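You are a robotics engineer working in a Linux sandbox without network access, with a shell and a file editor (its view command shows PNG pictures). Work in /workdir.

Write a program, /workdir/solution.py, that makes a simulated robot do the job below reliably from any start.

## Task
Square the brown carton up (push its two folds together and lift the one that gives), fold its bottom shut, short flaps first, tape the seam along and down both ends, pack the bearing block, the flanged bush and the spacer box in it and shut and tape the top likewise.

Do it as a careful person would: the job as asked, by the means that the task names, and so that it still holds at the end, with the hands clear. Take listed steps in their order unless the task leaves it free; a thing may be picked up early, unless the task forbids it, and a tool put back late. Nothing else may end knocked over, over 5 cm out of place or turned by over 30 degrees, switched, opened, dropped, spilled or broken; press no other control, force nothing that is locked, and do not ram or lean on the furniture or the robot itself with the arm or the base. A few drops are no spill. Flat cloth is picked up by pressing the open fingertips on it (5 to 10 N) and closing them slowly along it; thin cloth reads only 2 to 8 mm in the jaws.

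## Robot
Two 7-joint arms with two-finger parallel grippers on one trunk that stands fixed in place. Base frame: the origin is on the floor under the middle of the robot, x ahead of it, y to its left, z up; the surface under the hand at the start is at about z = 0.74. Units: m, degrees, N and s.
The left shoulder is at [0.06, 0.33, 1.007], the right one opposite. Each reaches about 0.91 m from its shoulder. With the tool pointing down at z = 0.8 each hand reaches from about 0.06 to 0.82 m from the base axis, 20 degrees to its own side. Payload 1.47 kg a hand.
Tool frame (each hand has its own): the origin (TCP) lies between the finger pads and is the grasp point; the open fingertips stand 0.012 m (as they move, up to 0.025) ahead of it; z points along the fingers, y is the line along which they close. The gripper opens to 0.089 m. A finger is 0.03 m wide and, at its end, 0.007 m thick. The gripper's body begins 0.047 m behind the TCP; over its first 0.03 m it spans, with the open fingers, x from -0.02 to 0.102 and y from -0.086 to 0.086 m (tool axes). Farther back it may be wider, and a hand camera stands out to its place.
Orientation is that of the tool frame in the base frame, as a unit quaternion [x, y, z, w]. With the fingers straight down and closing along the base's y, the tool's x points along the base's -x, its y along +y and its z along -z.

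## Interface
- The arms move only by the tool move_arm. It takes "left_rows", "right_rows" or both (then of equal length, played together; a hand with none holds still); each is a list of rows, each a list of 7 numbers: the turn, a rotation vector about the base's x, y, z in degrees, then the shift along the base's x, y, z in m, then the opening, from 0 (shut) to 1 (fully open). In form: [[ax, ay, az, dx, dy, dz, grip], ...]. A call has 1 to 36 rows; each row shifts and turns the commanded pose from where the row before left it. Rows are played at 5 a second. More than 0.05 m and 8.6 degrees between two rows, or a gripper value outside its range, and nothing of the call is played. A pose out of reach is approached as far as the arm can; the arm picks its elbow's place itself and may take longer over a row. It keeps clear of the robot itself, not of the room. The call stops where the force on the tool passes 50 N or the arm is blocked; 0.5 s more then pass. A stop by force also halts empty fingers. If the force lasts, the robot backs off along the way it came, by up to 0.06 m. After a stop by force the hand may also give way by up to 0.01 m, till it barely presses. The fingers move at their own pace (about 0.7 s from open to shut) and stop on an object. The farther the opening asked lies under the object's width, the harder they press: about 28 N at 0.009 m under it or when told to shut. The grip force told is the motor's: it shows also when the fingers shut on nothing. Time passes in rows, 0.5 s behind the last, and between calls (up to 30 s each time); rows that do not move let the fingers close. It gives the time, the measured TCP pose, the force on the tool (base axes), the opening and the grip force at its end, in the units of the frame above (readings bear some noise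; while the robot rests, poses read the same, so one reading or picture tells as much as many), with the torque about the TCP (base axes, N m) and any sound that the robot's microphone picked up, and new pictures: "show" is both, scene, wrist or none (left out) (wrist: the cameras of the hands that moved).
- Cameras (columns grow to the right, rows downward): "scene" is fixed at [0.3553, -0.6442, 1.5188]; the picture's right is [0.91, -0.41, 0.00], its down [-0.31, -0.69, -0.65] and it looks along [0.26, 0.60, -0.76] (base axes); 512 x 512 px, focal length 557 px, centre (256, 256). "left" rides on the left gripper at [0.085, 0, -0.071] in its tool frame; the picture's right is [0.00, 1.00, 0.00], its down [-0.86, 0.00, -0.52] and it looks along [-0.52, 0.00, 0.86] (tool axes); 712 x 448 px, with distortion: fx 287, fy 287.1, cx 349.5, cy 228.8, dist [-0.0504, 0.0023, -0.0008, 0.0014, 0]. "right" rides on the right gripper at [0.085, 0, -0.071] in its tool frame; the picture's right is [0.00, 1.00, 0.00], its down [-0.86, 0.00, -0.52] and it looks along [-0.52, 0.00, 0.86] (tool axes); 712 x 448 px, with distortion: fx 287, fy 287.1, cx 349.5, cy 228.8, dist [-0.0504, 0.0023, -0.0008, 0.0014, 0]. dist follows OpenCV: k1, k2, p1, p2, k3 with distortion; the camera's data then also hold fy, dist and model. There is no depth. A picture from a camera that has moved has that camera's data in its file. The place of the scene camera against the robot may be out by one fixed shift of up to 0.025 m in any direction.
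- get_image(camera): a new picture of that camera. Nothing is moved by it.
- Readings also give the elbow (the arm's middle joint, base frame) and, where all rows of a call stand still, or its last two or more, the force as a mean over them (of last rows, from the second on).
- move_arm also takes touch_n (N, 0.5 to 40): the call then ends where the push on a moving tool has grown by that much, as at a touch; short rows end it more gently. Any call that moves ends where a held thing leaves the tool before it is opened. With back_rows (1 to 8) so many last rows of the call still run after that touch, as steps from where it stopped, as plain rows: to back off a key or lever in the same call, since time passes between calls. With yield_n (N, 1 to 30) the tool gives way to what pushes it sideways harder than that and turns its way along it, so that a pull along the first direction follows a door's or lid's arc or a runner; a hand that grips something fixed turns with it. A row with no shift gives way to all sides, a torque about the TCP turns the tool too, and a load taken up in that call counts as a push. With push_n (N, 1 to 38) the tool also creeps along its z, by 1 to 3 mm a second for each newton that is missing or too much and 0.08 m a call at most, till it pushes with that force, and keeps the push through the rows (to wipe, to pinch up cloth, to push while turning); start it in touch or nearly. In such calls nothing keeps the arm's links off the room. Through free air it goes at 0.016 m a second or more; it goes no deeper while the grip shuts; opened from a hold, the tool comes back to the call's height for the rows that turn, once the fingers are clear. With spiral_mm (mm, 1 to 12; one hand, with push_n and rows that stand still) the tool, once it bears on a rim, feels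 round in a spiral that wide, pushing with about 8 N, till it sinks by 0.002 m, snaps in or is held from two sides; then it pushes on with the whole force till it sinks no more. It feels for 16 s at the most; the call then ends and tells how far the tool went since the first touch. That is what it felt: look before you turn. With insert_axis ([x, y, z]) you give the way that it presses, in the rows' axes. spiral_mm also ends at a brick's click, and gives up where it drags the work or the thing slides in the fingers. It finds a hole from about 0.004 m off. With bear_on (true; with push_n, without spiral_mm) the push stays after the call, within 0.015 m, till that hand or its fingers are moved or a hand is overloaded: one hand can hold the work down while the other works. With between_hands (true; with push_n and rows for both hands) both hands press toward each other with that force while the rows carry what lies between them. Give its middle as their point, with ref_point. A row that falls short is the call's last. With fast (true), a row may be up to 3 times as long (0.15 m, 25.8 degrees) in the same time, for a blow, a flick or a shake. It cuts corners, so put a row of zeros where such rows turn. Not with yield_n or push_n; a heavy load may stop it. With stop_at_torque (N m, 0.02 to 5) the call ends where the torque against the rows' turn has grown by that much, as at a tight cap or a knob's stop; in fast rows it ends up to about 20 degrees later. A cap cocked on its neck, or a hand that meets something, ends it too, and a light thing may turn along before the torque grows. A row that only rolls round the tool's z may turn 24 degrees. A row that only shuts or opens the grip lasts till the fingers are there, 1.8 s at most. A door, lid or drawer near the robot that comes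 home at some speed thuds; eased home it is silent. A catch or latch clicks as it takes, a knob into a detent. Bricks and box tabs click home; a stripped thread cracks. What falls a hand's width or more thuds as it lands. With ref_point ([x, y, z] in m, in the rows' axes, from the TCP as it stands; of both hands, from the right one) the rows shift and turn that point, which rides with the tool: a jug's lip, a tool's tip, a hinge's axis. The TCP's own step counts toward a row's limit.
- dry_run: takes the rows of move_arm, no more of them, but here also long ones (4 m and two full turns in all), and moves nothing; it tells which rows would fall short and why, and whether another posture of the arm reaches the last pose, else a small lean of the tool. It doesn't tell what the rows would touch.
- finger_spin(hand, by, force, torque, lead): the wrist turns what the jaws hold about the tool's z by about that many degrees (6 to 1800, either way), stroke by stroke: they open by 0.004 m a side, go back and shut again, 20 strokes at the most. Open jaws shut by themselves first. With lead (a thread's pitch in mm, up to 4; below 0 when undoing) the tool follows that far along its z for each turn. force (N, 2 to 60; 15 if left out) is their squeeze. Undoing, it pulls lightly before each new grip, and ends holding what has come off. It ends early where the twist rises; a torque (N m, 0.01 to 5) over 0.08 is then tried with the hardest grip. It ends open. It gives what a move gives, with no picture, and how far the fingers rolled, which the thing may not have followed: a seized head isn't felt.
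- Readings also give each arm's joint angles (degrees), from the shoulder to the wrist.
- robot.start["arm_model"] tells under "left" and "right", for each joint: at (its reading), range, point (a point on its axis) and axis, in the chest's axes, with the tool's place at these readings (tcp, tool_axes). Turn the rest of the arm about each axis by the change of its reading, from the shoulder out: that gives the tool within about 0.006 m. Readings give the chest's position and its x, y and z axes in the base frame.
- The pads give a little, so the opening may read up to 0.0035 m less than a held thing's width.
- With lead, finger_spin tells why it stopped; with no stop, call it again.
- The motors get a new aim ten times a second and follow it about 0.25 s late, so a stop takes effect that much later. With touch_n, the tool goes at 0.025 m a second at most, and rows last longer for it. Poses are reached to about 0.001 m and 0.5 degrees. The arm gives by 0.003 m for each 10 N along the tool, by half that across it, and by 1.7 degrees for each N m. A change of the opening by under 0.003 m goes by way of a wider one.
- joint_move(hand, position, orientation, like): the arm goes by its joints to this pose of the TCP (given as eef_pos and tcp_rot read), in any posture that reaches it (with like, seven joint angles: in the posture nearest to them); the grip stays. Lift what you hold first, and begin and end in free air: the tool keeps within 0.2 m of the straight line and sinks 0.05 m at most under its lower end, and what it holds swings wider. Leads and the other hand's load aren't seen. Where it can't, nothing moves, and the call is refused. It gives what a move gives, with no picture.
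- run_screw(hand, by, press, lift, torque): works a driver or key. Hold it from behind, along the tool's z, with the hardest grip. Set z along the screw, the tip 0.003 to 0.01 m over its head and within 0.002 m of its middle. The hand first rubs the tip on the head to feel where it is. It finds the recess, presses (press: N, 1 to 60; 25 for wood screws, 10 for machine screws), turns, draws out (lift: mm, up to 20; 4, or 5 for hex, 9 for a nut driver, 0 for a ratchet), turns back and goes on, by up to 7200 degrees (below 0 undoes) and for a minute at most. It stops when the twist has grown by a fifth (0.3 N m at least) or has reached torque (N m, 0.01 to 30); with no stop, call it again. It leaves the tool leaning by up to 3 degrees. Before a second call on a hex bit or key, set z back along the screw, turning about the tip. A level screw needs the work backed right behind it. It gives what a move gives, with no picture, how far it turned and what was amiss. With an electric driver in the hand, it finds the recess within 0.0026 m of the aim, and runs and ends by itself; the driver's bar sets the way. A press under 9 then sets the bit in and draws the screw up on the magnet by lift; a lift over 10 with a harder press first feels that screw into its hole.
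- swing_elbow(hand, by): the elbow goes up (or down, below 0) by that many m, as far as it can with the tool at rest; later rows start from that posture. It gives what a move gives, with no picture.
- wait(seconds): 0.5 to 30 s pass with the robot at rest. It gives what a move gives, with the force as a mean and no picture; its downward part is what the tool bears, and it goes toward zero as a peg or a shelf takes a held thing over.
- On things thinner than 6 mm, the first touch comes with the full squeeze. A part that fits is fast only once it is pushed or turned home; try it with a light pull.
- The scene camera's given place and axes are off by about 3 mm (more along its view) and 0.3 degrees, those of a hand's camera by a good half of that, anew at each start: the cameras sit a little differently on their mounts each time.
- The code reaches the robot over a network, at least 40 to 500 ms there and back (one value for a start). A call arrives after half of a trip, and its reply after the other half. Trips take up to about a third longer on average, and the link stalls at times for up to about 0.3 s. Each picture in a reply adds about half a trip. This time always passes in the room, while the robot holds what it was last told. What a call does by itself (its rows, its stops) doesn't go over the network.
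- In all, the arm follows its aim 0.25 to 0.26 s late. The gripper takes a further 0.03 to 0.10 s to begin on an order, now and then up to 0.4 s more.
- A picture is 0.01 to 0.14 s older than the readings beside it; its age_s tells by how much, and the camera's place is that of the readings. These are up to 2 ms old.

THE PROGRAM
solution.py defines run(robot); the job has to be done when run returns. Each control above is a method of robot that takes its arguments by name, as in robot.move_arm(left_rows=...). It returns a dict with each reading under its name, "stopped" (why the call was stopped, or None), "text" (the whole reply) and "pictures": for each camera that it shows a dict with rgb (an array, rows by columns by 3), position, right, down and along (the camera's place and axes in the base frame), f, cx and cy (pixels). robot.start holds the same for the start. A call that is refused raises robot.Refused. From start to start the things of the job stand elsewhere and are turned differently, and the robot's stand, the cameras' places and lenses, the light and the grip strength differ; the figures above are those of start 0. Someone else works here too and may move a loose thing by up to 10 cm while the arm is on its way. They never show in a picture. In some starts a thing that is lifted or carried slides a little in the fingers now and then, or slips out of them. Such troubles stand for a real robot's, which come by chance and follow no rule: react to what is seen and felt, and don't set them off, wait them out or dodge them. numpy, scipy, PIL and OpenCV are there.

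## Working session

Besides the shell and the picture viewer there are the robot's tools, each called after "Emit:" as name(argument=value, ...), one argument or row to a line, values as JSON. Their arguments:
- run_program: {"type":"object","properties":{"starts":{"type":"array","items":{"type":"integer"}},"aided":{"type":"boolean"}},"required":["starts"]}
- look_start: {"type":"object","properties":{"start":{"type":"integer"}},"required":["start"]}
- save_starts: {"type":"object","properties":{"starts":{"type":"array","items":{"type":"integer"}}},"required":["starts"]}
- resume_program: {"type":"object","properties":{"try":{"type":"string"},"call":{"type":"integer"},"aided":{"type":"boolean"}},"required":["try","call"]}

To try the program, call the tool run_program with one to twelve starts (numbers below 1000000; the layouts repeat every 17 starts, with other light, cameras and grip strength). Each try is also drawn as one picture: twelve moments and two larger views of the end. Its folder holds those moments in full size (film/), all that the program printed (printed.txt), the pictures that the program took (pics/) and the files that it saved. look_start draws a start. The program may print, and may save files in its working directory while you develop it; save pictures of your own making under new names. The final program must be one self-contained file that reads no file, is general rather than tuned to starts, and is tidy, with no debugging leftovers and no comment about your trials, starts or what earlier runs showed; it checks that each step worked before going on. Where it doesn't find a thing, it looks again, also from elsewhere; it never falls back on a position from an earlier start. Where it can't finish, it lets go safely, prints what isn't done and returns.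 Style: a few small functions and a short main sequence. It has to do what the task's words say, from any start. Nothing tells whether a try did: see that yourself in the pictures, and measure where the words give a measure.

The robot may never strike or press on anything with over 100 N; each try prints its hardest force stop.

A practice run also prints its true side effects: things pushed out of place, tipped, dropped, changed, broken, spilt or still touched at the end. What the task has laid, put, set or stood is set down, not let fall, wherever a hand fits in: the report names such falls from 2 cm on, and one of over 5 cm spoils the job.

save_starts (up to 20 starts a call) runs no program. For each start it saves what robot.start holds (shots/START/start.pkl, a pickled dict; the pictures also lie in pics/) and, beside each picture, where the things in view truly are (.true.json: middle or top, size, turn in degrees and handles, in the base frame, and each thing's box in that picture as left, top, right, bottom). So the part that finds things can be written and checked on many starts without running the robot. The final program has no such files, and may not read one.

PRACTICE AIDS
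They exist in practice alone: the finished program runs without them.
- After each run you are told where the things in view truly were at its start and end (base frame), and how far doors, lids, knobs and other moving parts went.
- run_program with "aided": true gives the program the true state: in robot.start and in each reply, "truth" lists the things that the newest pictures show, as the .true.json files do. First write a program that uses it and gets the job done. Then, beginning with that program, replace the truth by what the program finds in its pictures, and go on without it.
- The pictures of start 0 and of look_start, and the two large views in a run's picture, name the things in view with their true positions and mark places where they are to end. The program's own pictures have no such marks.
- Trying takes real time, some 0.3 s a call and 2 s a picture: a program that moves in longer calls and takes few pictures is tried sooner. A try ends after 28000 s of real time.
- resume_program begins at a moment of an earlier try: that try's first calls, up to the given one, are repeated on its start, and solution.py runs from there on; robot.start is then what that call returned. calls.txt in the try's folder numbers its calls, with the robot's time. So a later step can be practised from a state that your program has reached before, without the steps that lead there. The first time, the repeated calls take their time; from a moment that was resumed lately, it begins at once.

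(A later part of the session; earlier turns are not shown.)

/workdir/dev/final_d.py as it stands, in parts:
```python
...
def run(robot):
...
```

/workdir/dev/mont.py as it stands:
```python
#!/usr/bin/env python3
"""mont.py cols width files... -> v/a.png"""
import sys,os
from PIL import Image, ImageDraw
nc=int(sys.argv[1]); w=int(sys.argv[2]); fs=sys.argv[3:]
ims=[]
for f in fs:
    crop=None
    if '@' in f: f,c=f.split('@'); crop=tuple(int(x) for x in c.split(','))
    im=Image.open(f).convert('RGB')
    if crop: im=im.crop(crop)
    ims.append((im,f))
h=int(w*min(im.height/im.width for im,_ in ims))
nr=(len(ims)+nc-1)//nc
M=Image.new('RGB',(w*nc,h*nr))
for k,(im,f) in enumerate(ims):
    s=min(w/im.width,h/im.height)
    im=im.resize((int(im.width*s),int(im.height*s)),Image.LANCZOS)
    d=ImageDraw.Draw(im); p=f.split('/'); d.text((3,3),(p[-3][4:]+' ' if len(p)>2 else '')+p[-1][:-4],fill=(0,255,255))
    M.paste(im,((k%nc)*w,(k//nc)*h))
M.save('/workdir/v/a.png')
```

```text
truly, at the start (base frame, m): bearing block middle [0.649, 0.303, 0.753], turned -60.0 degrees; brown carton inside top [0.539, 0.002, 0.818], turned -118.0 degrees; flanged bush middle [0.397, 0.287, 0.755], turned -172.0 degrees; spacer box middle [0.624, 0.175, 0.755], turned -163.0 degrees; brown carton back bottom flap middle [0.43, -0.11, 0.751], turned to 0.0 degrees (shut 90.0, open 0.0); brown carton back wall middle [0.508, -0.151, 0.751], turned to 178.0 degrees (shut 90.0, open 0.0); brown carton right bottom flap middle [0.421, -0.134, 0.744], turned to -0.0 degrees (shut 90.0, open 0.0); brown carton front bottom flap middle [0.5, 0.023, 0.742], turned to 0.0 degrees (shut 90.0, open 0.0); brown carton right wall middle [0.496, -0.174, 0.744], turned to 2.0 degrees (shut 90.0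, open 0.0); brown carton left bottom flap middle [0.515, 0.043, 0.748], turned to 0.0 degrees (shut 90.0, open 0.0); brown carton left wall middle [0.59, 0.003, 0.748], turned to 2.0 degrees (shut 90.0, open 0.0); brown carton back top flap middle [0.586, -0.193, 0.751], turned to 0.0 degrees (shut 90.0, open 0.0); brown carton right top flap middle [0.571, -0.213, 0.744], turned to -0.0 degrees (shut 90.0, open 0.0); brown carton front top flap middle [0.657, -0.061, 0.742], turned to 0.0 degrees (shut 90.0, open 0.0); brown carton left top flap middle [0.665, -0.037, 0.748], turned to 0.0 degrees (shut 90.0, open 0.0); red tape gun middle [0.562, -0.359, 0.769], turned -3.0 degrees
truly, at the end (base frame, m): brown carton middle [0.536, -0.035, 0.792], turned 158.0 degrees; brown carton front top flap middle [0.551, 0.001, 0.843], turned to 90.2 degrees (shut 90.0, open 0.0); brown carton back top flap middle [0.578, 0.073, 0.843], turned to 90.2 degrees (shut 90.0, open 0.0); brown carton right top flap middle [0.506, 0.062, 0.839], turned to 89.9 degrees (shut 90.0, open 0.0); brown carton left top flap middle [0.623, 0.012, 0.839], turned to 89.9 degrees (shut 90.0, open 0.0); brown carton back wall middle [0.593, 0.108, 0.792], turned to 91.0 degrees (shut 90.0, open 0.0); brown carton right wall middle [0.47, 0.076, 0.792], turned to 89.0 degrees (shut 90.0, open 0.0); brown carton left wall middle [0.659, -0.002, 0.792], turned to 89.0 degrees (shut 90.0, open 0.0); red tape gun middle [0.562, -0.362, 0.769], turned -3.0 degrees
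truly, parts that move: brown carton back bottom flap turns from 90 (shut) to 0 (open) degrees: 0 at the start, -1.5 to 90.3 on the way, 90 at the end; brown carton back wall turns from 90 (shut) to 0 (open) degrees: 178 at the start, 68.5 to 178 on the way, 91 at the end; brown carton right bottom flap turns from 90 (shut) to 0 (open) degrees: -0 at the start, -0 to 112 on the way, 89.7 at the end; brown carton front bottom flap turns from 90 (shut) to 0 (open) degrees: 0 at the start, -1.5 to 90.3 on the way, 90 at the end; brown carton right wall turns from 90 (shut) to 0 (open) degrees: 2 at the start, 2 to 111.5 on the way, 89 at the end; brown carton left bottom flap turns from 90 (shut) to 0 (open) degrees: 0 at the start, 0 to 117.5 on the way, 89.7 at the end; brown carton left wall turns from 90 (shut) to 0 (open) degrees: 2 at the start, 2 to 111.5 on the way, 89 at the end; brown carton back top flap turns from 90 (shut) to 0 (open) degrees: 0 at the start, -0.7 to 90.3 on the way, 90.2 at the end
The carton is packed, shut and taped.

start 231: the program ran to its end; ended at 997 s after 464 calls; force stops 0; side effects: none; picture: runs/067_start231/film.png
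truly, at the start (base frame, m): brown carton middle [0.529, -0.14, 0.742], turned -71.0 degrees; bearing block middle [0.446, 0.059, 0.753], turned 19.0 degrees; brown carton inside top [0.487, -0.154, 0.818], turned -71.0 degrees; flanged bush middle [0.58, 0.078, 0.755], turned 158.0 degrees; spacer box middle [0.586, 0.226, 0.755], turned -86.0 degrees; brown carton left bottom flap middle [0.44, -0.144, 0.748], turned to 0.0 degrees (shut 90.0, open 0.0); brown carton front bottom flap middle [0.445, -0.169, 0.742], turned to 0.0 degrees (shut 90.0, open 0.0); brown carton back bottom flap middle [0.493, -0.311, 0.751], turned to 0.0 degrees (shut 90.0, open 0.0); brown carton right bottom flap middle [0.505, -0.333, 0.744], turned to -0.0 degrees (shut 90.0, open 0.0); brown carton left wall middle [0.521, -0.116, 0.748], turned to 2.0 degrees (shut 90.0, open 0.0); brown carton back wall middle [0.577, -0.282, 0.751], turned to 178.0 degrees (shut 90.0, open 0.0); brown carton right wall middle [0.586, -0.306, 0.744], turned to 2.0 degrees (shut 90.0, open 0.0); brown carton left top flap middle [0.601, -0.089, 0.748], turned to 0.0 degrees (shut 90.0, open 0.0); brown carton front top flap middle [0.613, -0.111, 0.742], turned to 0.0 degrees (shut 90.0, open 0.0); brown carton back top flap middle [0.662, -0.253, 0.751], turned to 0.0 degrees (shut 90.0, open 0.0); brown carton right top flap middle [0.666, -0.278, 0.744], turned to -0.0 degrees (shut 90.0, open 0.0)
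truly, at the end (base frame, m): brown carton middle [0.491, -0.072, 0.792], turned 153.0 degrees; brown carton front top flap middle [0.508, -0.038, 0.843], turned to 90.3 degrees (shut 90.0, open 0.0); brown carton back top flap middle [0.541, 0.032, 0.843], turned to 90.2 degrees (shut 90.0, open 0.0); brown carton right top flap middle [0.468, 0.026, 0.839], turned to 89.9 degrees (shut 90.0, open 0.0); brown carton left top flap middle [0.581, -0.032, 0.839], turned to 89.9 degrees (shut 90.0, open 0.0); brown carton back wall middle [0.558, 0.066, 0.792], turned to 90.9 degrees (shut 90.0, open 0.0); brown carton right wall middle [0.434, 0.043, 0.792], turned to 89.1 degrees (shut 90.0, open 0.0); brown carton left wall middle [0.615, -0.048, 0.792], turned to 89.1 degrees (shut 90.0, open 0.0)
truly, parts that move: brown carton left bottom flap turns from 90 (shut) to 0 (open) degrees: 0 at the start, 0 to 116.8 on the way, 89.7 at the end; brown carton front bottom flap turns from 90 (shut) to 0 (open) degrees: 0 at the start, -1.5 to 90.3 on the way, 90 at the end; brown carton back bottom flap turns from 90 (shut) to 0 (open) degrees: 0 at the start, -1.5 to 90.3 on the way, 90 at the end; brown carton right bottom flap turns from 90 (shut) to 0 (open) degrees: -0 at the start, -0 to 112.5 on the way, 89.7 at the end; brown carton left wall turns from 90 (shut) to 0 (open) degrees: 2 at the start, 2 to 111.6 on the way, 89.1 at the end; brown carton back wall turns from 90 (shut) to 0 (open) degrees: 178 at the start, 68.4 to 178 on the way, 90.9 at the end; brown carton right wall turns from 90 (shut) to 0 (open) degrees: 2 at the start, 2 to 111.6 on the way, 89.1 at the end; brown carton left top flap turns from 90 (shut) to 0 (open) degrees: 0 at the start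, 0 to 112.7 on the way, 89.9 at the end
Letting go: a thing slipped out of the fingers.
The carton is packed, shut and taped.

start 232: the program ran to its end; ended at 923 s after 442 calls; force stops 0; side effects: none; picture: runs/067_start232/film.png
truly, at the start (base frame, m): brown carton middle [0.497, -0.064, 0.742], turned -82.0 degrees; bearing block middle [0.499, 0.13, 0.753], turned -6.0 degrees; brown carton inside top [0.453, -0.07, 0.818], turned -82.0 degrees; flanged bush middle [0.503, 0.289, 0.755], turned -32.0 degrees; spacer box middle [0.687, 0.156, 0.755], turned -45.0 degrees; brown carton left wall middle [0.493, -0.039, 0.748], turned to 2.0 degrees (shut 90.0, open 0.0); brown carton back wall middle [0.519, -0.212, 0.751], turned to 178.0 degrees (shut 90.0, open 0.0); brown carton left bottom flap middle [0.409, -0.051, 0.748], turned to 0.0 degrees (shut 90.0, open 0.0); brown carton front bottom flap middle [0.409, -0.076, 0.742], turned to 0.0 degrees (shut 90.0, open 0.0); brown carton back bottom flap middle [0.431, -0.225, 0.751], turned to 0.0 degrees (shut 90.0, open 0.0); brown carton left top flap middle [0.577, -0.026, 0.748], turned to 0.0 degrees (shut 90.0, open 0.0); brown carton right wall middle [0.522, -0.237, 0.744], turned to 2.0 degrees (shut 90.0, open 0.0); brown carton front top flap middle [0.585, -0.051, 0.742], turned to 0.0 degrees (shut 90.0, open 0.0); brown carton back top flap middle [0.607, -0.199, 0.751], turned to 0.0 degrees (shut 90.0, open 0.0); brown carton right bottom flap middle [0.438, -0.249, 0.744], turned to -0.0 degrees (shut 90.0, open 0.0); brown carton right top flap middle [0.606, -0.224, 0.744], turned to -0.0 degrees (shut 90.0, open 0.0)
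truly, at the end (base frame, m): brown carton middle [0.535, -0.035, 0.792], turned 158.0 degrees; brown carton front top flap middle [0.549, 0.0, 0.843], turned to 90.3 degrees (shut 90.0, open 0.0); brown carton back top flap middle [0.577, 0.073, 0.843], turned to 90.3 degrees (shut 90.0, open 0.0); brown carton right top flap middle [0.504, 0.061, 0.839], turned to 90.0 degrees (shut 90.0, open 0.0); brown carton left top flap middle [0.622, 0.012, 0.839], turned to 90.0 degrees (shut 90.0, open 0.0); brown carton back wall middle [0.591, 0.108, 0.792], turned to 90.8 degrees (shut 90.0, open 0.0); brown carton right wall middle [0.469, 0.075, 0.792], turned to 89.2 degrees (shut 90.0, open 0.0); brown carton left wall middle [0.657, -0.002, 0.792], turned to 89.2 degrees (shut 90.0, open 0.0); red tape gun middle [0.626, -0.362, 0.769], turned 5.0 degrees
truly, parts that move: brown carton left wall turns from 90 (shut) to 0 (open) degrees: 2 at the start, 2 to 112 on the way, 89.2 at the end; brown carton back wall turns from 90 (shut) to 0 (open) degrees: 178 at the start, 68 to 178 on the way, 90.8 at the end; brown carton left bottom flap turns from 90 (shut) to 0 (open) degrees: 0 at the start, 0 to 116.9 on the way, 89.7 at the end; brown carton front bottom flap turns from 90 (shut) to 0 (open) degrees: 0 at the start, -1.5 to 90.3 on the way, 90 at the end; brown carton back bottom flap turns from 90 (shut) to 0 (open) degrees: 0 at the start, -1.5 to 90.3 on the way, 90 at the end; brown carton left top flap turns from 90 (shut) to 0 (open) degrees: 0 at the start, 0 to 112.4 on the way, 90 at the end; brown carton right wall turns from 90 (shut) to 0 (open) degrees: 2 at the start, 2 to 112 on the way, 89.2 at the end; brown carton front top flap turns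 from 90 (shut) to 0 (open) degrees: 0 at the start, -0.9 to 90.3 on the way, 90.3 at the end
The carton is packed, shut and taped.

start 233: the program ran to its end; ended at 922 s after 439 calls; force stops 0; side effects: none; picture: runs/067_start233/film.png
truly, at the start (base frame, m): brown carton middle [0.66, 0.012, 0.742], turned -91.0 degrees; bearing block middle [0.64, 0.166, 0.753], turned 21.0 degrees; brown carton inside top [0.616, 0.013, 0.818], turned -91.0 degrees; flanged bush middle [0.506, 0.264, 0.755], turned -15.0 degrees; spacer box middle [0.637, 0.284, 0.755], turned -175.0 degrees; brown carton back bottom flap middle [0.568, -0.136, 0.751], turned to 0.0 degrees (shut 90.0, open 0.0); brown carton right bottom flap middle [0.572, -0.161, 0.744], turned to -0.0 degrees (shut 90.0, open 0.0); brown carton front bottom flap middle [0.571, 0.014, 0.742], turned to 0.0 degrees (shut 90.0, open 0.0); brown carton left bottom flap middle [0.576, 0.039, 0.748], turned to 0.0 degrees (shut 90.0, open 0.0); brown carton back wall middle [0.657, -0.137, 0.751], turned to 178.0 degrees (shut 90.0, open 0.0); brown carton left wall middle [0.661, 0.038, 0.748], turned to 2.0 degrees (shut 90.0, open 0.0); brown carton back top flap middle [0.746, -0.139, 0.751], turned to 0.0 degrees (shut 90.0, open 0.0); brown carton front top flap middle [0.749, 0.011, 0.742], turned to 0.0 degrees (shut 90.0, open 0.0); brown carton left top flap middle [0.746, 0.036, 0.748], turned to 0.0 degrees (shut 90.0, open 0.0)
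truly, at the end (base frame, m): brown carton middle [0.536, -0.07, 0.792], turned 157.0 degrees; brown carton front top flap middle [0.551, -0.034, 0.843], turned to 90.1 degrees (shut 90.0, open 0.0); brown carton back top flap middle [0.579, 0.038, 0.843], turned to 90.2 degrees (shut 90.0, open 0.0); brown carton right top flap middle [0.507, 0.027, 0.839], turned to 89.9 degrees (shut 90.0, open 0.0); brown carton left top flap middle [0.624, -0.023, 0.839], turned to 89.9 degrees (shut 90.0, open 0.0); brown carton back wall middle [0.594, 0.073, 0.792], turned to 90.8 degrees (shut 90.0, open 0.0); brown carton right wall middle [0.471, 0.041, 0.792], turned to 89.2 degrees (shut 90.0, open 0.0); brown carton left wall middle [0.659, -0.038, 0.792], turned to 89.2 degrees (shut 90.0, open 0.0)
truly, parts that move: brown carton back bottom flap turns from 90 (shut) to 0 (open) degrees: 0 at the start, -1.5 to 90.3 on the way, 90 at the end; brown carton right bottom flap turns from 90 (shut) to 0 (open) degrees: -0 at the start, -0 to 112.4 on the way, 89.7 at the end; brown carton front bottom flap turns from 90 (shut) to 0 (open) degrees: 0 at the start, -1.5 to 90.3 on the way, 90 at the end; brown carton left bottom flap turns from 90 (shut) to 0 (open) degrees: 0 at the start, 0 to 117.5 on the way, 89.7 at the end; brown carton back wall turns from 90 (shut) to 0 (open) degrees: 178 at the start, 67.5 to 178 on the way, 90.8 at the end; brown carton left wall turns from 90 (shut) to 0 (open) degrees: 2 at the start, 2 to 112.5 on the way, 89.2 at the end; brown carton back top flap turns from 90 (shut) to 0 (open) degrees: 0 at the start, -1.1 to 90.3 on the way, 90.2 at the end; brown carton front top flap turns from 90 (shut) to 0 (open) degrees: 0 at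 the start, -0.8 to 90.3 on the way, 90.1 at the end
The carton is packed, shut and taped.

start 234: the program ran to its end; ended at 1082 s after 438 calls; force stops 0; side effects: none; picture: runs/067_start234/film.png
truly, at the start (base frame, m): brown carton middle [0.635, -0.117, 0.742], turned -75.0 degrees; bearing block middle [0.688, 0.062, 0.753], turned 108.0 degrees; brown carton inside top [0.591, -0.129, 0.818], turned -75.0 degrees; flanged bush middle [0.778, 0.05, 0.755], turned 17.0 degrees; spacer box middle [0.584, 0.116, 0.755], turned -26.0 degrees; brown carton back bottom flap middle [0.588, -0.285, 0.751], turned to 0.0 degrees (shut 90.0, open 0.0); brown carton front bottom flap middle [0.549, -0.141, 0.742], turned to 0.0 degrees (shut 90.0, open 0.0); brown carton left bottom flap middle [0.546, -0.115, 0.748], turned to 0.0 degrees (shut 90.0, open 0.0); brown carton right bottom flap middle [0.599, -0.308, 0.744], turned to -0.0 degrees (shut 90.0, open 0.0); brown carton left wall middle [0.628, -0.093, 0.748], turned to 2.0 degrees (shut 90.0, open 0.0); brown carton back wall middle [0.674, -0.262, 0.751], turned to 178.0 degrees (shut 90.0, open 0.0); brown carton right wall middle [0.681, -0.286, 0.744], turned to 2.0 degrees (shut 90.0, open 0.0)
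truly, at the end (base frame, m): brown carton middle [0.533, -0.077, 0.792], turned 157.0 degrees; brown carton front top flap middle [0.548, -0.042, 0.843], turned to 90.2 degrees (shut 90.0, open 0.0); brown carton back top flap middle [0.575, 0.03, 0.843], turned to 90.2 degrees (shut 90.0, open 0.0); brown carton right top flap middle [0.503, 0.019, 0.839], turned to 89.9 degrees (shut 90.0, open 0.0); brown carton left top flap middle [0.62, -0.031, 0.839], turned to 89.9 degrees (shut 90.0, open 0.0); brown carton back wall middle [0.59, 0.066, 0.792], turned to 91.1 degrees (shut 90.0, open 0.0); brown carton right wall middle [0.468, 0.033, 0.792], turned to 88.9 degrees (shut 90.0, open 0.0); brown carton left wall middle [0.656, -0.045, 0.792], turned to 88.9 degrees (shut 90.0, open 0.0)
truly, parts that move: brown carton back bottom flap turns from 90 (shut) to 0 (open) degrees: 0 at the start, -1.5 to 90.3 on the way, 90 at the end; brown carton front bottom flap turns from 90 (shut) to 0 (open) degrees: 0 at the start, -1.5 to 90.3 on the way, 90 at the end; brown carton left bottom flap turns from 90 (shut) to 0 (open) degrees: 0 at the start, 0 to 116.2 on the way, 89.7 at the end; brown carton right bottom flap turns from 90 (shut) to 0 (open) degrees: -0 at the start, -0 to 113.7 on the way, 89.7 at the end; brown carton left wall turns from 90 (shut) to 0 (open) degrees: 2 at the start, 2 to 111.2 on the way, 88.9 at the end; brown carton back wall turns from 90 (shut) to 0 (open) degrees: 178 at the start, 68.8 to 178 on the way, 91.1 at the end; brown carton right wall turns from 90 (shut) to 0 (open) degrees: 2 at the start, 2 to 111.2 on the way, 88.9 at the end; brown carton back top flap turns from 90 (shut) to 0 (open) degrees: 0 at the start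, -1 to 90.3 on the way, 90.2 at the end
The carton is packed, shut and taped.

start 235: the program ran to its end; ended at 1024 s after 440 calls; force stops 0; side effects: none; picture: runs/067_start235/film.png
truly, at the start (base frame, m): brown carton middle [0.557, -0.066, 0.742], turned -73.0 degrees; bearing block middle [0.399, 0.179, 0.753], turned 112.0 degrees; brown carton inside top [0.514, -0.078, 0.818], turned -73.0 degrees; flanged bush middle [0.575, 0.095, 0.755], turned 80.0 degrees; spacer box middle [0.542, 0.192, 0.755], turned -43.0 degrees; brown carton back bottom flap middle [0.515, -0.234, 0.751], turned to 0.0 degrees (shut 90.0, open 0.0); brown carton front bottom flap middle [0.472, -0.091, 0.742], turned to 0.0 degrees (shut 90.0, open 0.0); brown carton left bottom flap middle [0.469, -0.066, 0.748], turned to 0.0 degrees (shut 90.0, open 0.0); brown carton right bottom flap middle [0.525, -0.257, 0.744], turned to -0.0 degrees (shut 90.0, open 0.0); brown carton back wall middle [0.6, -0.209, 0.751], turned to 178.0 degrees (shut 90.0, open 0.0); brown carton left wall middle [0.55, -0.041, 0.748], turned to 2.0 degrees (shut 90.0, open 0.0); brown carton right wall middle [0.607, -0.234, 0.744], turned to 2.0 degrees (shut 90.0, open 0.0); brown carton back top flap middle [0.685, -0.184, 0.751], turned to 0.0 degrees (shut 90.0, open 0.0); brown carton left top flap middle [0.631, -0.017, 0.748], turned to 0.0 degrees (shut 90.0, open 0.0); brown carton front top flap middle [0.642, -0.04, 0.742], turned to 0.0 degrees (shut 90.0, open 0.0); brown carton right top flap middle [0.688, -0.209, 0.744], turned to -0.0 degrees (shut 90.0, open 0.0)
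truly, at the end (base frame, m): brown carton middle [0.534, -0.074, 0.792], turned 158.0 degrees; brown carton front top flap middle [0.548, -0.038, 0.843], turned to 90.2 degrees (shut 90.0, open 0.0); brown carton back top flap middle [0.574, 0.034, 0.843], turned to 90.2 degrees (shut 90.0, open 0.0); brown carton right top flap middle [0.502, 0.022, 0.839], turned to 89.9 degrees (shut 90.0, open 0.0); brown carton left top flap middle [0.62, -0.026, 0.839], turned to 89.9 degrees (shut 90.0, open 0.0); brown carton back wall middle [0.588, 0.07, 0.792], turned to 91.0 degrees (shut 90.0, open 0.0); brown carton right wall middle [0.467, 0.035, 0.792], turned to 89.0 degrees (shut 90.0, open 0.0); brown carton left wall middle [0.656, -0.039, 0.792], turned to 89.0 degrees (shut 90.0, open 0.0)
truly, parts that move: brown carton back bottom flap turns from 90 (shut) to 0 (open) degrees: 0 at the start, -1.5 to 90.3 on the way, 90 at the end; brown carton front bottom flap turns from 90 (shut) to 0 (open) degrees: 0 at the start, -1.5 to 90.3 on the way, 90 at the end; brown carton left bottom flap turns from 90 (shut) to 0 (open) degrees: 0 at the start, 0 to 116.5 on the way, 89.7 at the end; brown carton right bottom flap turns from 90 (shut) to 0 (open) degrees: -0 at the start, -0 to 112 on the way, 89.7 at the end; brown carton back wall turns from 90 (shut) to 0 (open) degrees: 178 at the start, 69.1 to 178 on the way, 91 at the end; brown carton left wall turns from 90 (shut) to 0 (open) degrees: 2 at the start, 2 to 110.9 on the way, 89 at the end; brown carton right wall turns from 90 (shut) to 0 (open) degrees: 2 at the start, 2 to 110.9 on the way, 89 at the end; brown carton back top flap turns from 90 (shut) to 0 (open) degrees: 0 at the start, -0.3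 to 90.3 on the way, 90.2 at the end
The carton is packed, shut and taped.
```

```bash
cd /workdir; cat dev/seq.py; python3 dev/seq.py 067; ls runs/067_start226 runs/067_start226/film; ls runs/067_start226/pics | tail -12
```

```text
import glob,sys,subprocess,json,shutil
packed=[];end=[];ends=[]
for d in sorted(glob.glob(f'/workdir/runs/{sys.argv[1]}_*')):
    fs=sorted(glob.glob(d+'/pics/*.png'),key=lambda f:int(f.split('/')[-1].split('_')[0]))[3:]
    calls=[l.split() for l in open(d+'/calls.txt')]
    g=[int(c[0]) for c in calls if c[3]=='get_image']
    assert len(g)==len(fs)
    seq=[];i=0
    while i<len(g):
        if i+1<len(g) and g[i+1]==g[i]+1: seq.append(('C',g[i],fs[i],fs[i+1])); i+=2
        else: seq.append((fs[i].split('_')[-1][0],g[i],fs[i])); i+=1
    print(d[-3:],' '.join(f'{b[1]-a[1]}{b[0]}' for a,b in zip(seq,seq[1:])))
    packed.append([s for s in seq if s[0]=='l'][-1][2]); end.append(seq[-1][2]+'@200,40,520,290')
subprocess.run(['/workdir/dev/mont.py','4','400']+packed); shutil.copy('/workdir/v/a.png','/workdir/v/b.png')
subprocess.run(['/workdir/dev/mont.py','4','360']+end)
224 4l 13l 13l 15C 10C 21C 14C 14C 12C 19C 9r 9r 40r 5C 14C 14C 14C 12C 4l 9l 4l 13l 5C 4l 13l 5C 4l 14l 5C 14C 12C 19C 10r 9r 40r 5C
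225 4l 13l 13l 15C 10C 21C 14C 14C 12C 19C 9r 9r 42r 5C 14C 14C 14C 12C 4l 9l 4l 13l 5C 4l 14l 5C 4l 13l 5C 14C 12C 19C 10r 9r 43r 5C
226 4l 13l 12l 4l 13l 15C 10C 18C 14C 14C 12C 19C 12r 9r 46C 4r 3r 4r 15C 4r 4r 13r 5C 14C 14C 14C 12C 4l 13l 5C 4l 14l 5C 4l 13l 5C 14C 12C 19C 10r 9r 43r 5C
227 4l 13l 13l 15C 10C 21C 14C 14C 12C 19C 9r 9r 40r 5C 14C 14C 14C 12C 4l 14l 5C 4l 14l 5C 4l 14l 5C 14C 12C 19C 9r 9r 43r 5C
228 4l 13l 13l 15C 10C 18C 14C 14C 12C 19C 9r 9r 42r 5C 14C 14C 14C 12C 4l 9l 9C 12C 4l 21C 4l 13l 5C 4l 14l 5C 4l 13l 5C 14C 12C 19C 9r 15C 13r 3r 4r 30C 9r 3r 4r 9r 39r 5C
229 4l 13l 13l 15C 10C 18C 14C 14C 12C 19C 9r 9r 43r 5C 14C 14C 14C 12C 4l 14l 5C 4l 14l 5C 4l 13l 5C 14C 12C 19C 9r 9r 42r 5C
230 4l 13l 13l 15C 10C 18C 14C 14C 12C 19C 9r 9r 40r 5C 14C 14C 14C 12C 4l 13l 5C 4l 14l 5C 4l 14l 5C 14C 12C 19C 9r 9r 42r 5C
231 4l 13l 4l 13l 13l 15C 10C 21C 14C 14C 12C 19C 9r 9r 39r 5C 14C 14C 14C 12C 4l 9l 4l 13l 5C 4l 14l 5C 4l 13l 5C 14C 12C 19C 9r 9r 43r 5C
232 3l 3l 3l 3l 13l 13l 15C 10C 21C 14C 14C 12C 19C 9r 9r 40r 5C 14C 14C 14C 12C 4l 13l 5C 4l 14l 5C 4l 13l 5C 14C 12C 19C 10r 9r 41r 5C
233 4l 13l 13l 15C 10C 18C 14C 14C 12C 19C 9r 9r 45r 5C 14C 14C 14C 12C 4l 13l 5C 4l 13l 5C 4l 13l 5C 14C 12C 19C 10r 9r 45r 5C
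234 4l 13l 13l 15C 10C 21C 14C 14C 12C 19C 9r 9r 42r 5C 14C 14C 14C 12C 4l 14l 5C 4l 14l 5C 4l 13l 5C 14C 12C 19C 11r 9r 41r 5C
235 4l 13l 13l 15C 10C 21C 14C 14C 12C 19C 9r 9r 42r 5C 14C 14C 14C 12C 4l 13l 5C 4l 14l 5C 4l 13l 5C 14C 12C 19C 10r 9r 45r 5C
runs/067_start226:
calls.txt
film
film.png
pics
printed.txt
solution.py

runs/067_start226/film:
00_0s.png
01_42s.png
02_81s.png
03_119s.png
04_176s.png
05_253s.png
06_316s.png
07_440s.png
08_610s.png
09_762s.png
10_897s.png
11_1031s.png
490_right.json
490_right.png
500_right.json
500_right.png
509_right.json
509_right.png
554_right.json
554_right.png
559_left.json
559_left.png
560_right.json
560_right.png
```

View /workdir/v/b.png

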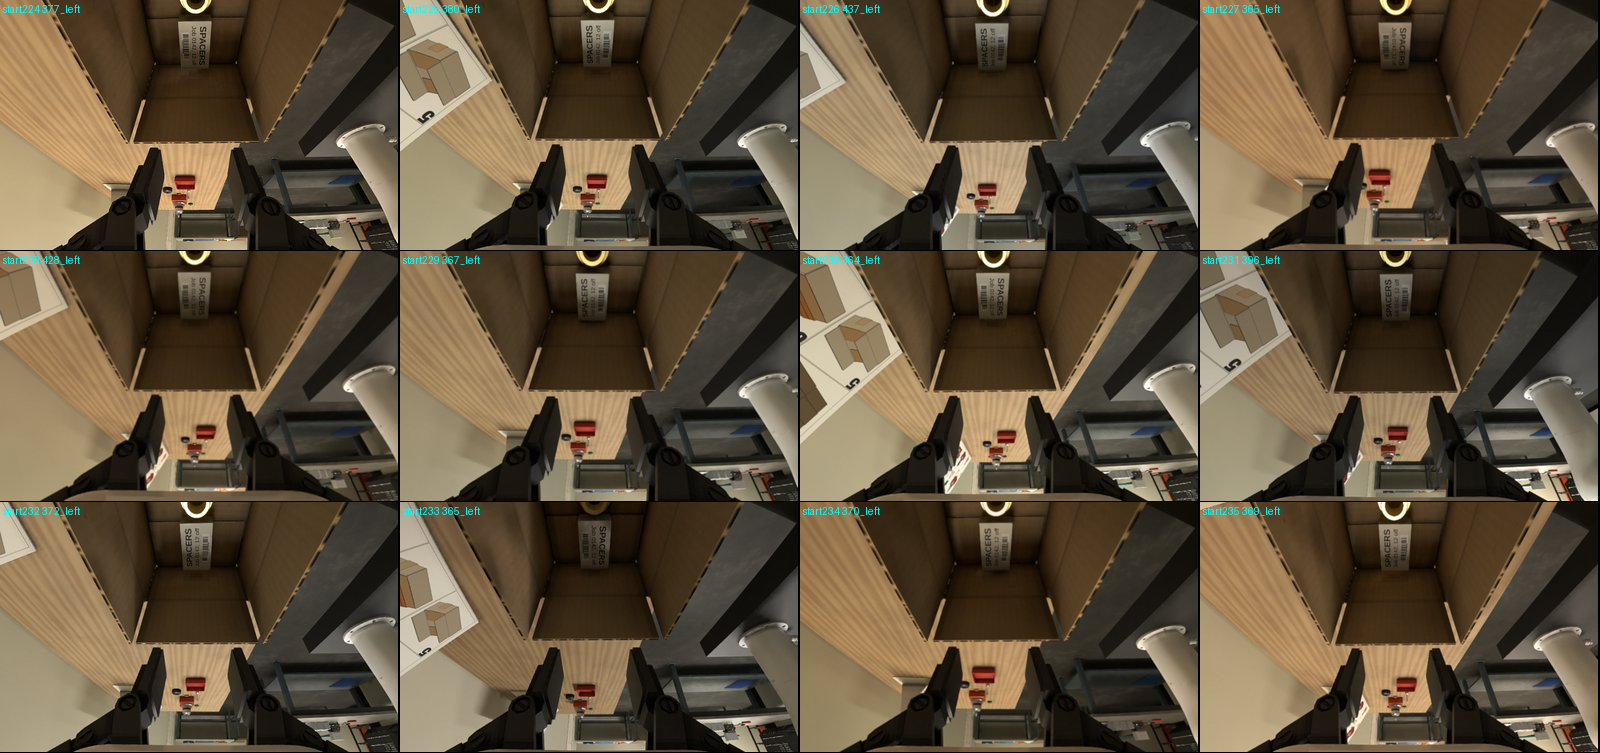

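View /workdir/v/a.png

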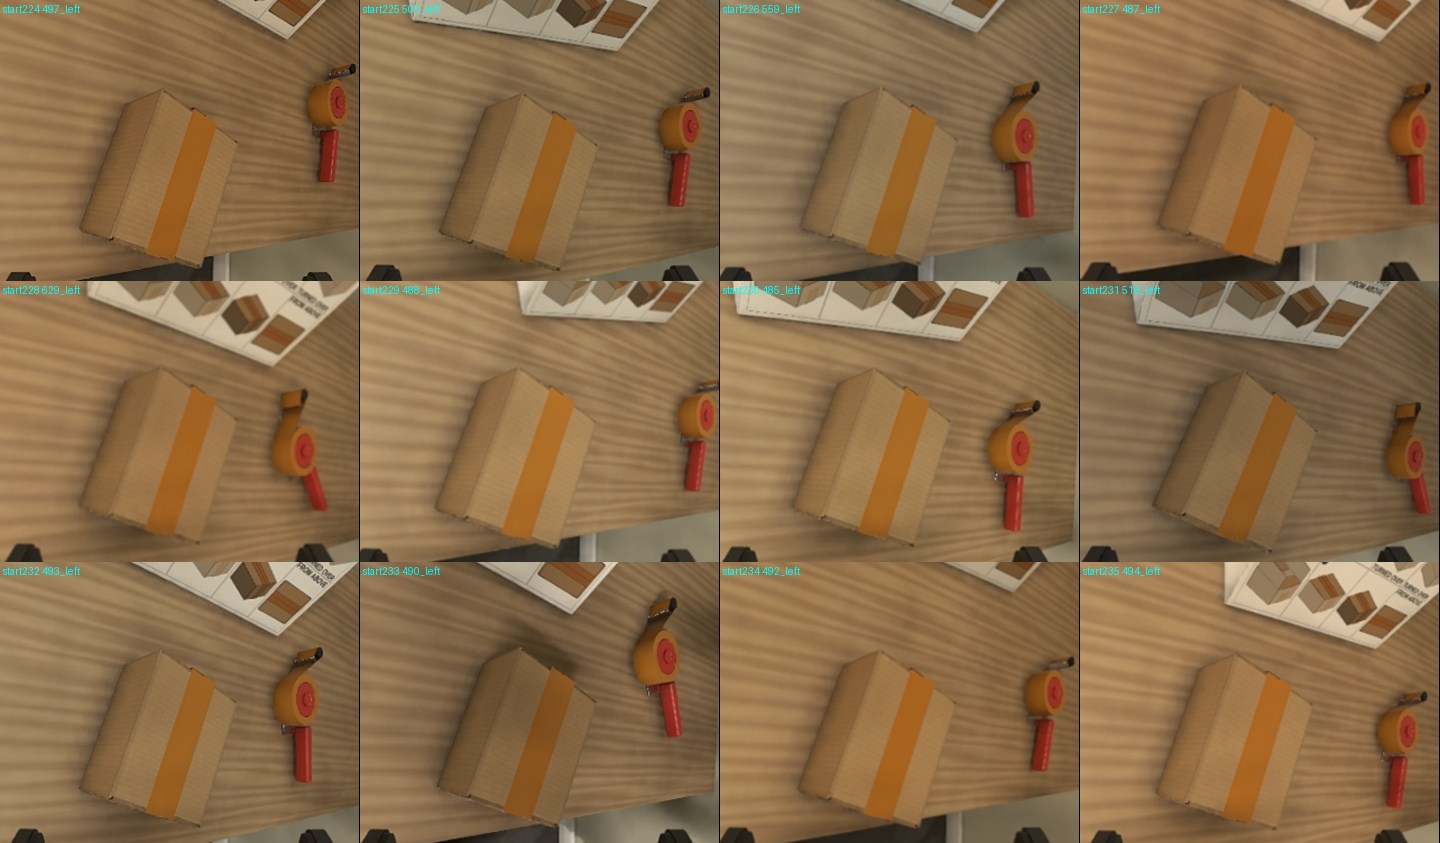

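View /workdir/runs/067_start226/film.png

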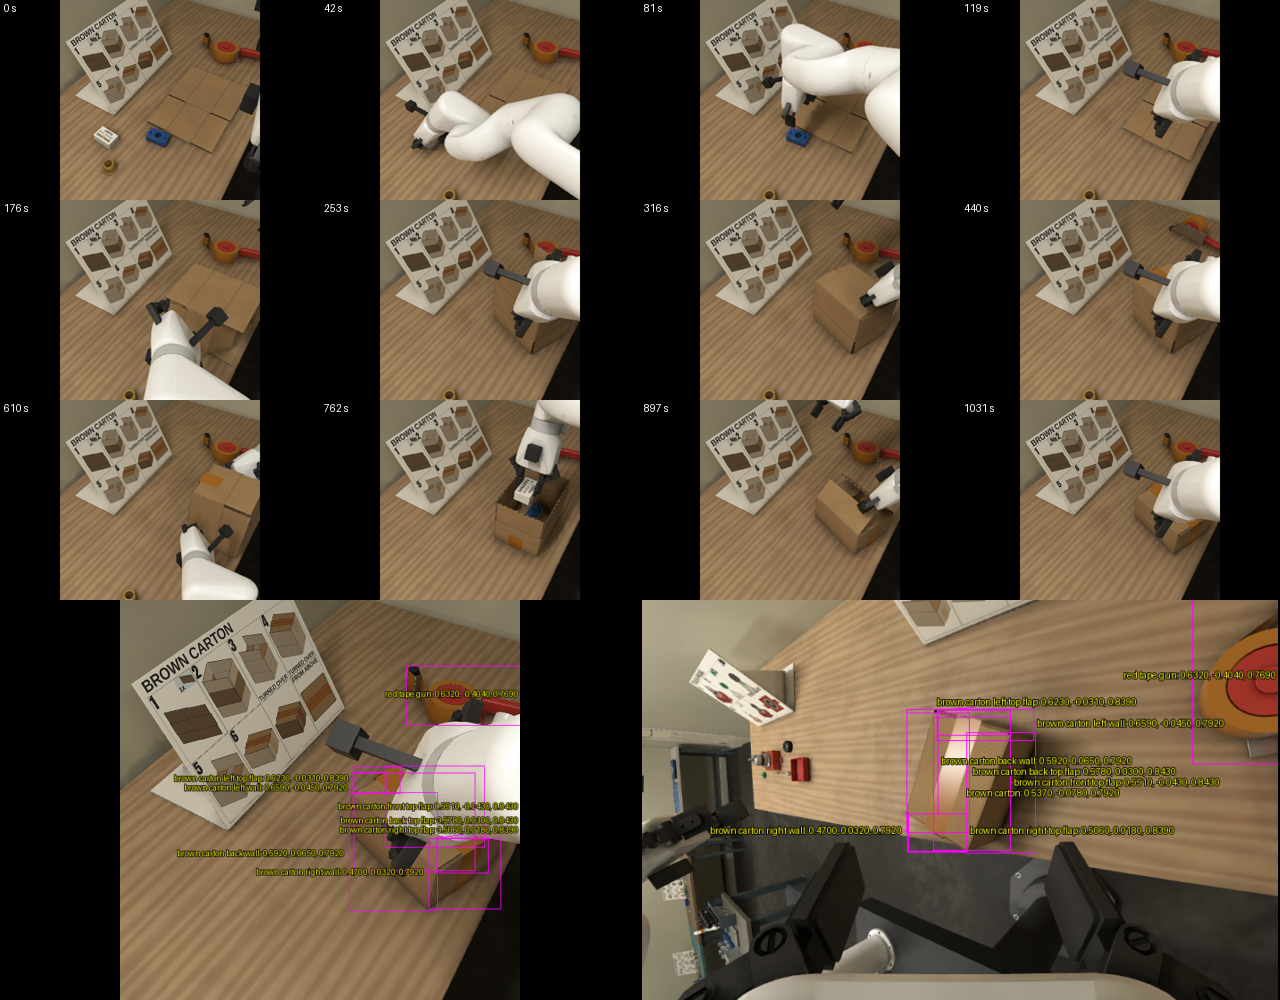

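```bash
cd /workdir; cat > dev/seq2.py <<'E'
import glob,sys,subprocess,shutil
blk=[];pk=[];end=[];roll=[]
for d in sorted(glob.glob(f'/workdir/runs/{sys.argv[1]}_*')):
    fs=sorted(glob.glob(d+'/pics/*.png'),key=lambda f:int(f.split('/')[-1].split('_')[0]))[3:]
    calls=[l.split() for l in open(d+'/calls.txt')]
    g=[int(c[0]) for c in calls if c[3]=='get_image']
    seq=[];i=0
    while i<len(g):
        if i+1<len(g) and g[i+1]==g[i]+1: seq.append(('C',g[i],fs[i],fs[i+1])); i+=2
        else: seq.append((fs[i].split('_')[-1][0],g[i],fs[i])); i+=1
    k=max(i for i,s in enumerate(seq) if s[0]=='l')
    blk.append([s for s in seq if s[0]=='l'][-3][2])
    pk+= [seq[k+1][2]+'@230,90,480,320', seq[k+1][3]+'@230,90,480,320']
    end.append(sorted(glob.glob(d+'/film/*.png'))[-1])
for name,args in (('c',['4','400']+blk),('d',['6','260']+pk),('e',['4','400']+end)):
    subprocess.run(['/workdir/dev/mont.py']+args); shutil.copy('/workdir/v/a.png',f'/workdir/v/{name}.png')
E
python3 dev/seq2.py 067; for s in 226 228 231; do echo == $s; cat runs/067_start$s/printed.txt; grep -n -i "left the tool\|stop" runs/067_start$s/calls.txt | head; done; head -5 runs/067_start226/calls.txt
```

```text
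== 226
Letting go: a thing slipped out of the fingers.
Letting go: a thing slipped out of the fingers.
Letting go: the tape gun did not lie ready to hand.
The carton is packed, shut and taped.
== 228
Letting go: the flanged bush has strayed.
Letting go: a thing slipped out of the fingers.
Letting go: the tape gun did not lie ready to hand.
The carton is packed, shut and taped.
== 231
Letting go: a thing slipped out of the fingers.
The carton is packed, shut and taped.
1 4.4 s joint_move
2 8.3 s joint_move
3 9.1 s move_arm
4 9.2 s get_image
5 9.4 s get_image
```

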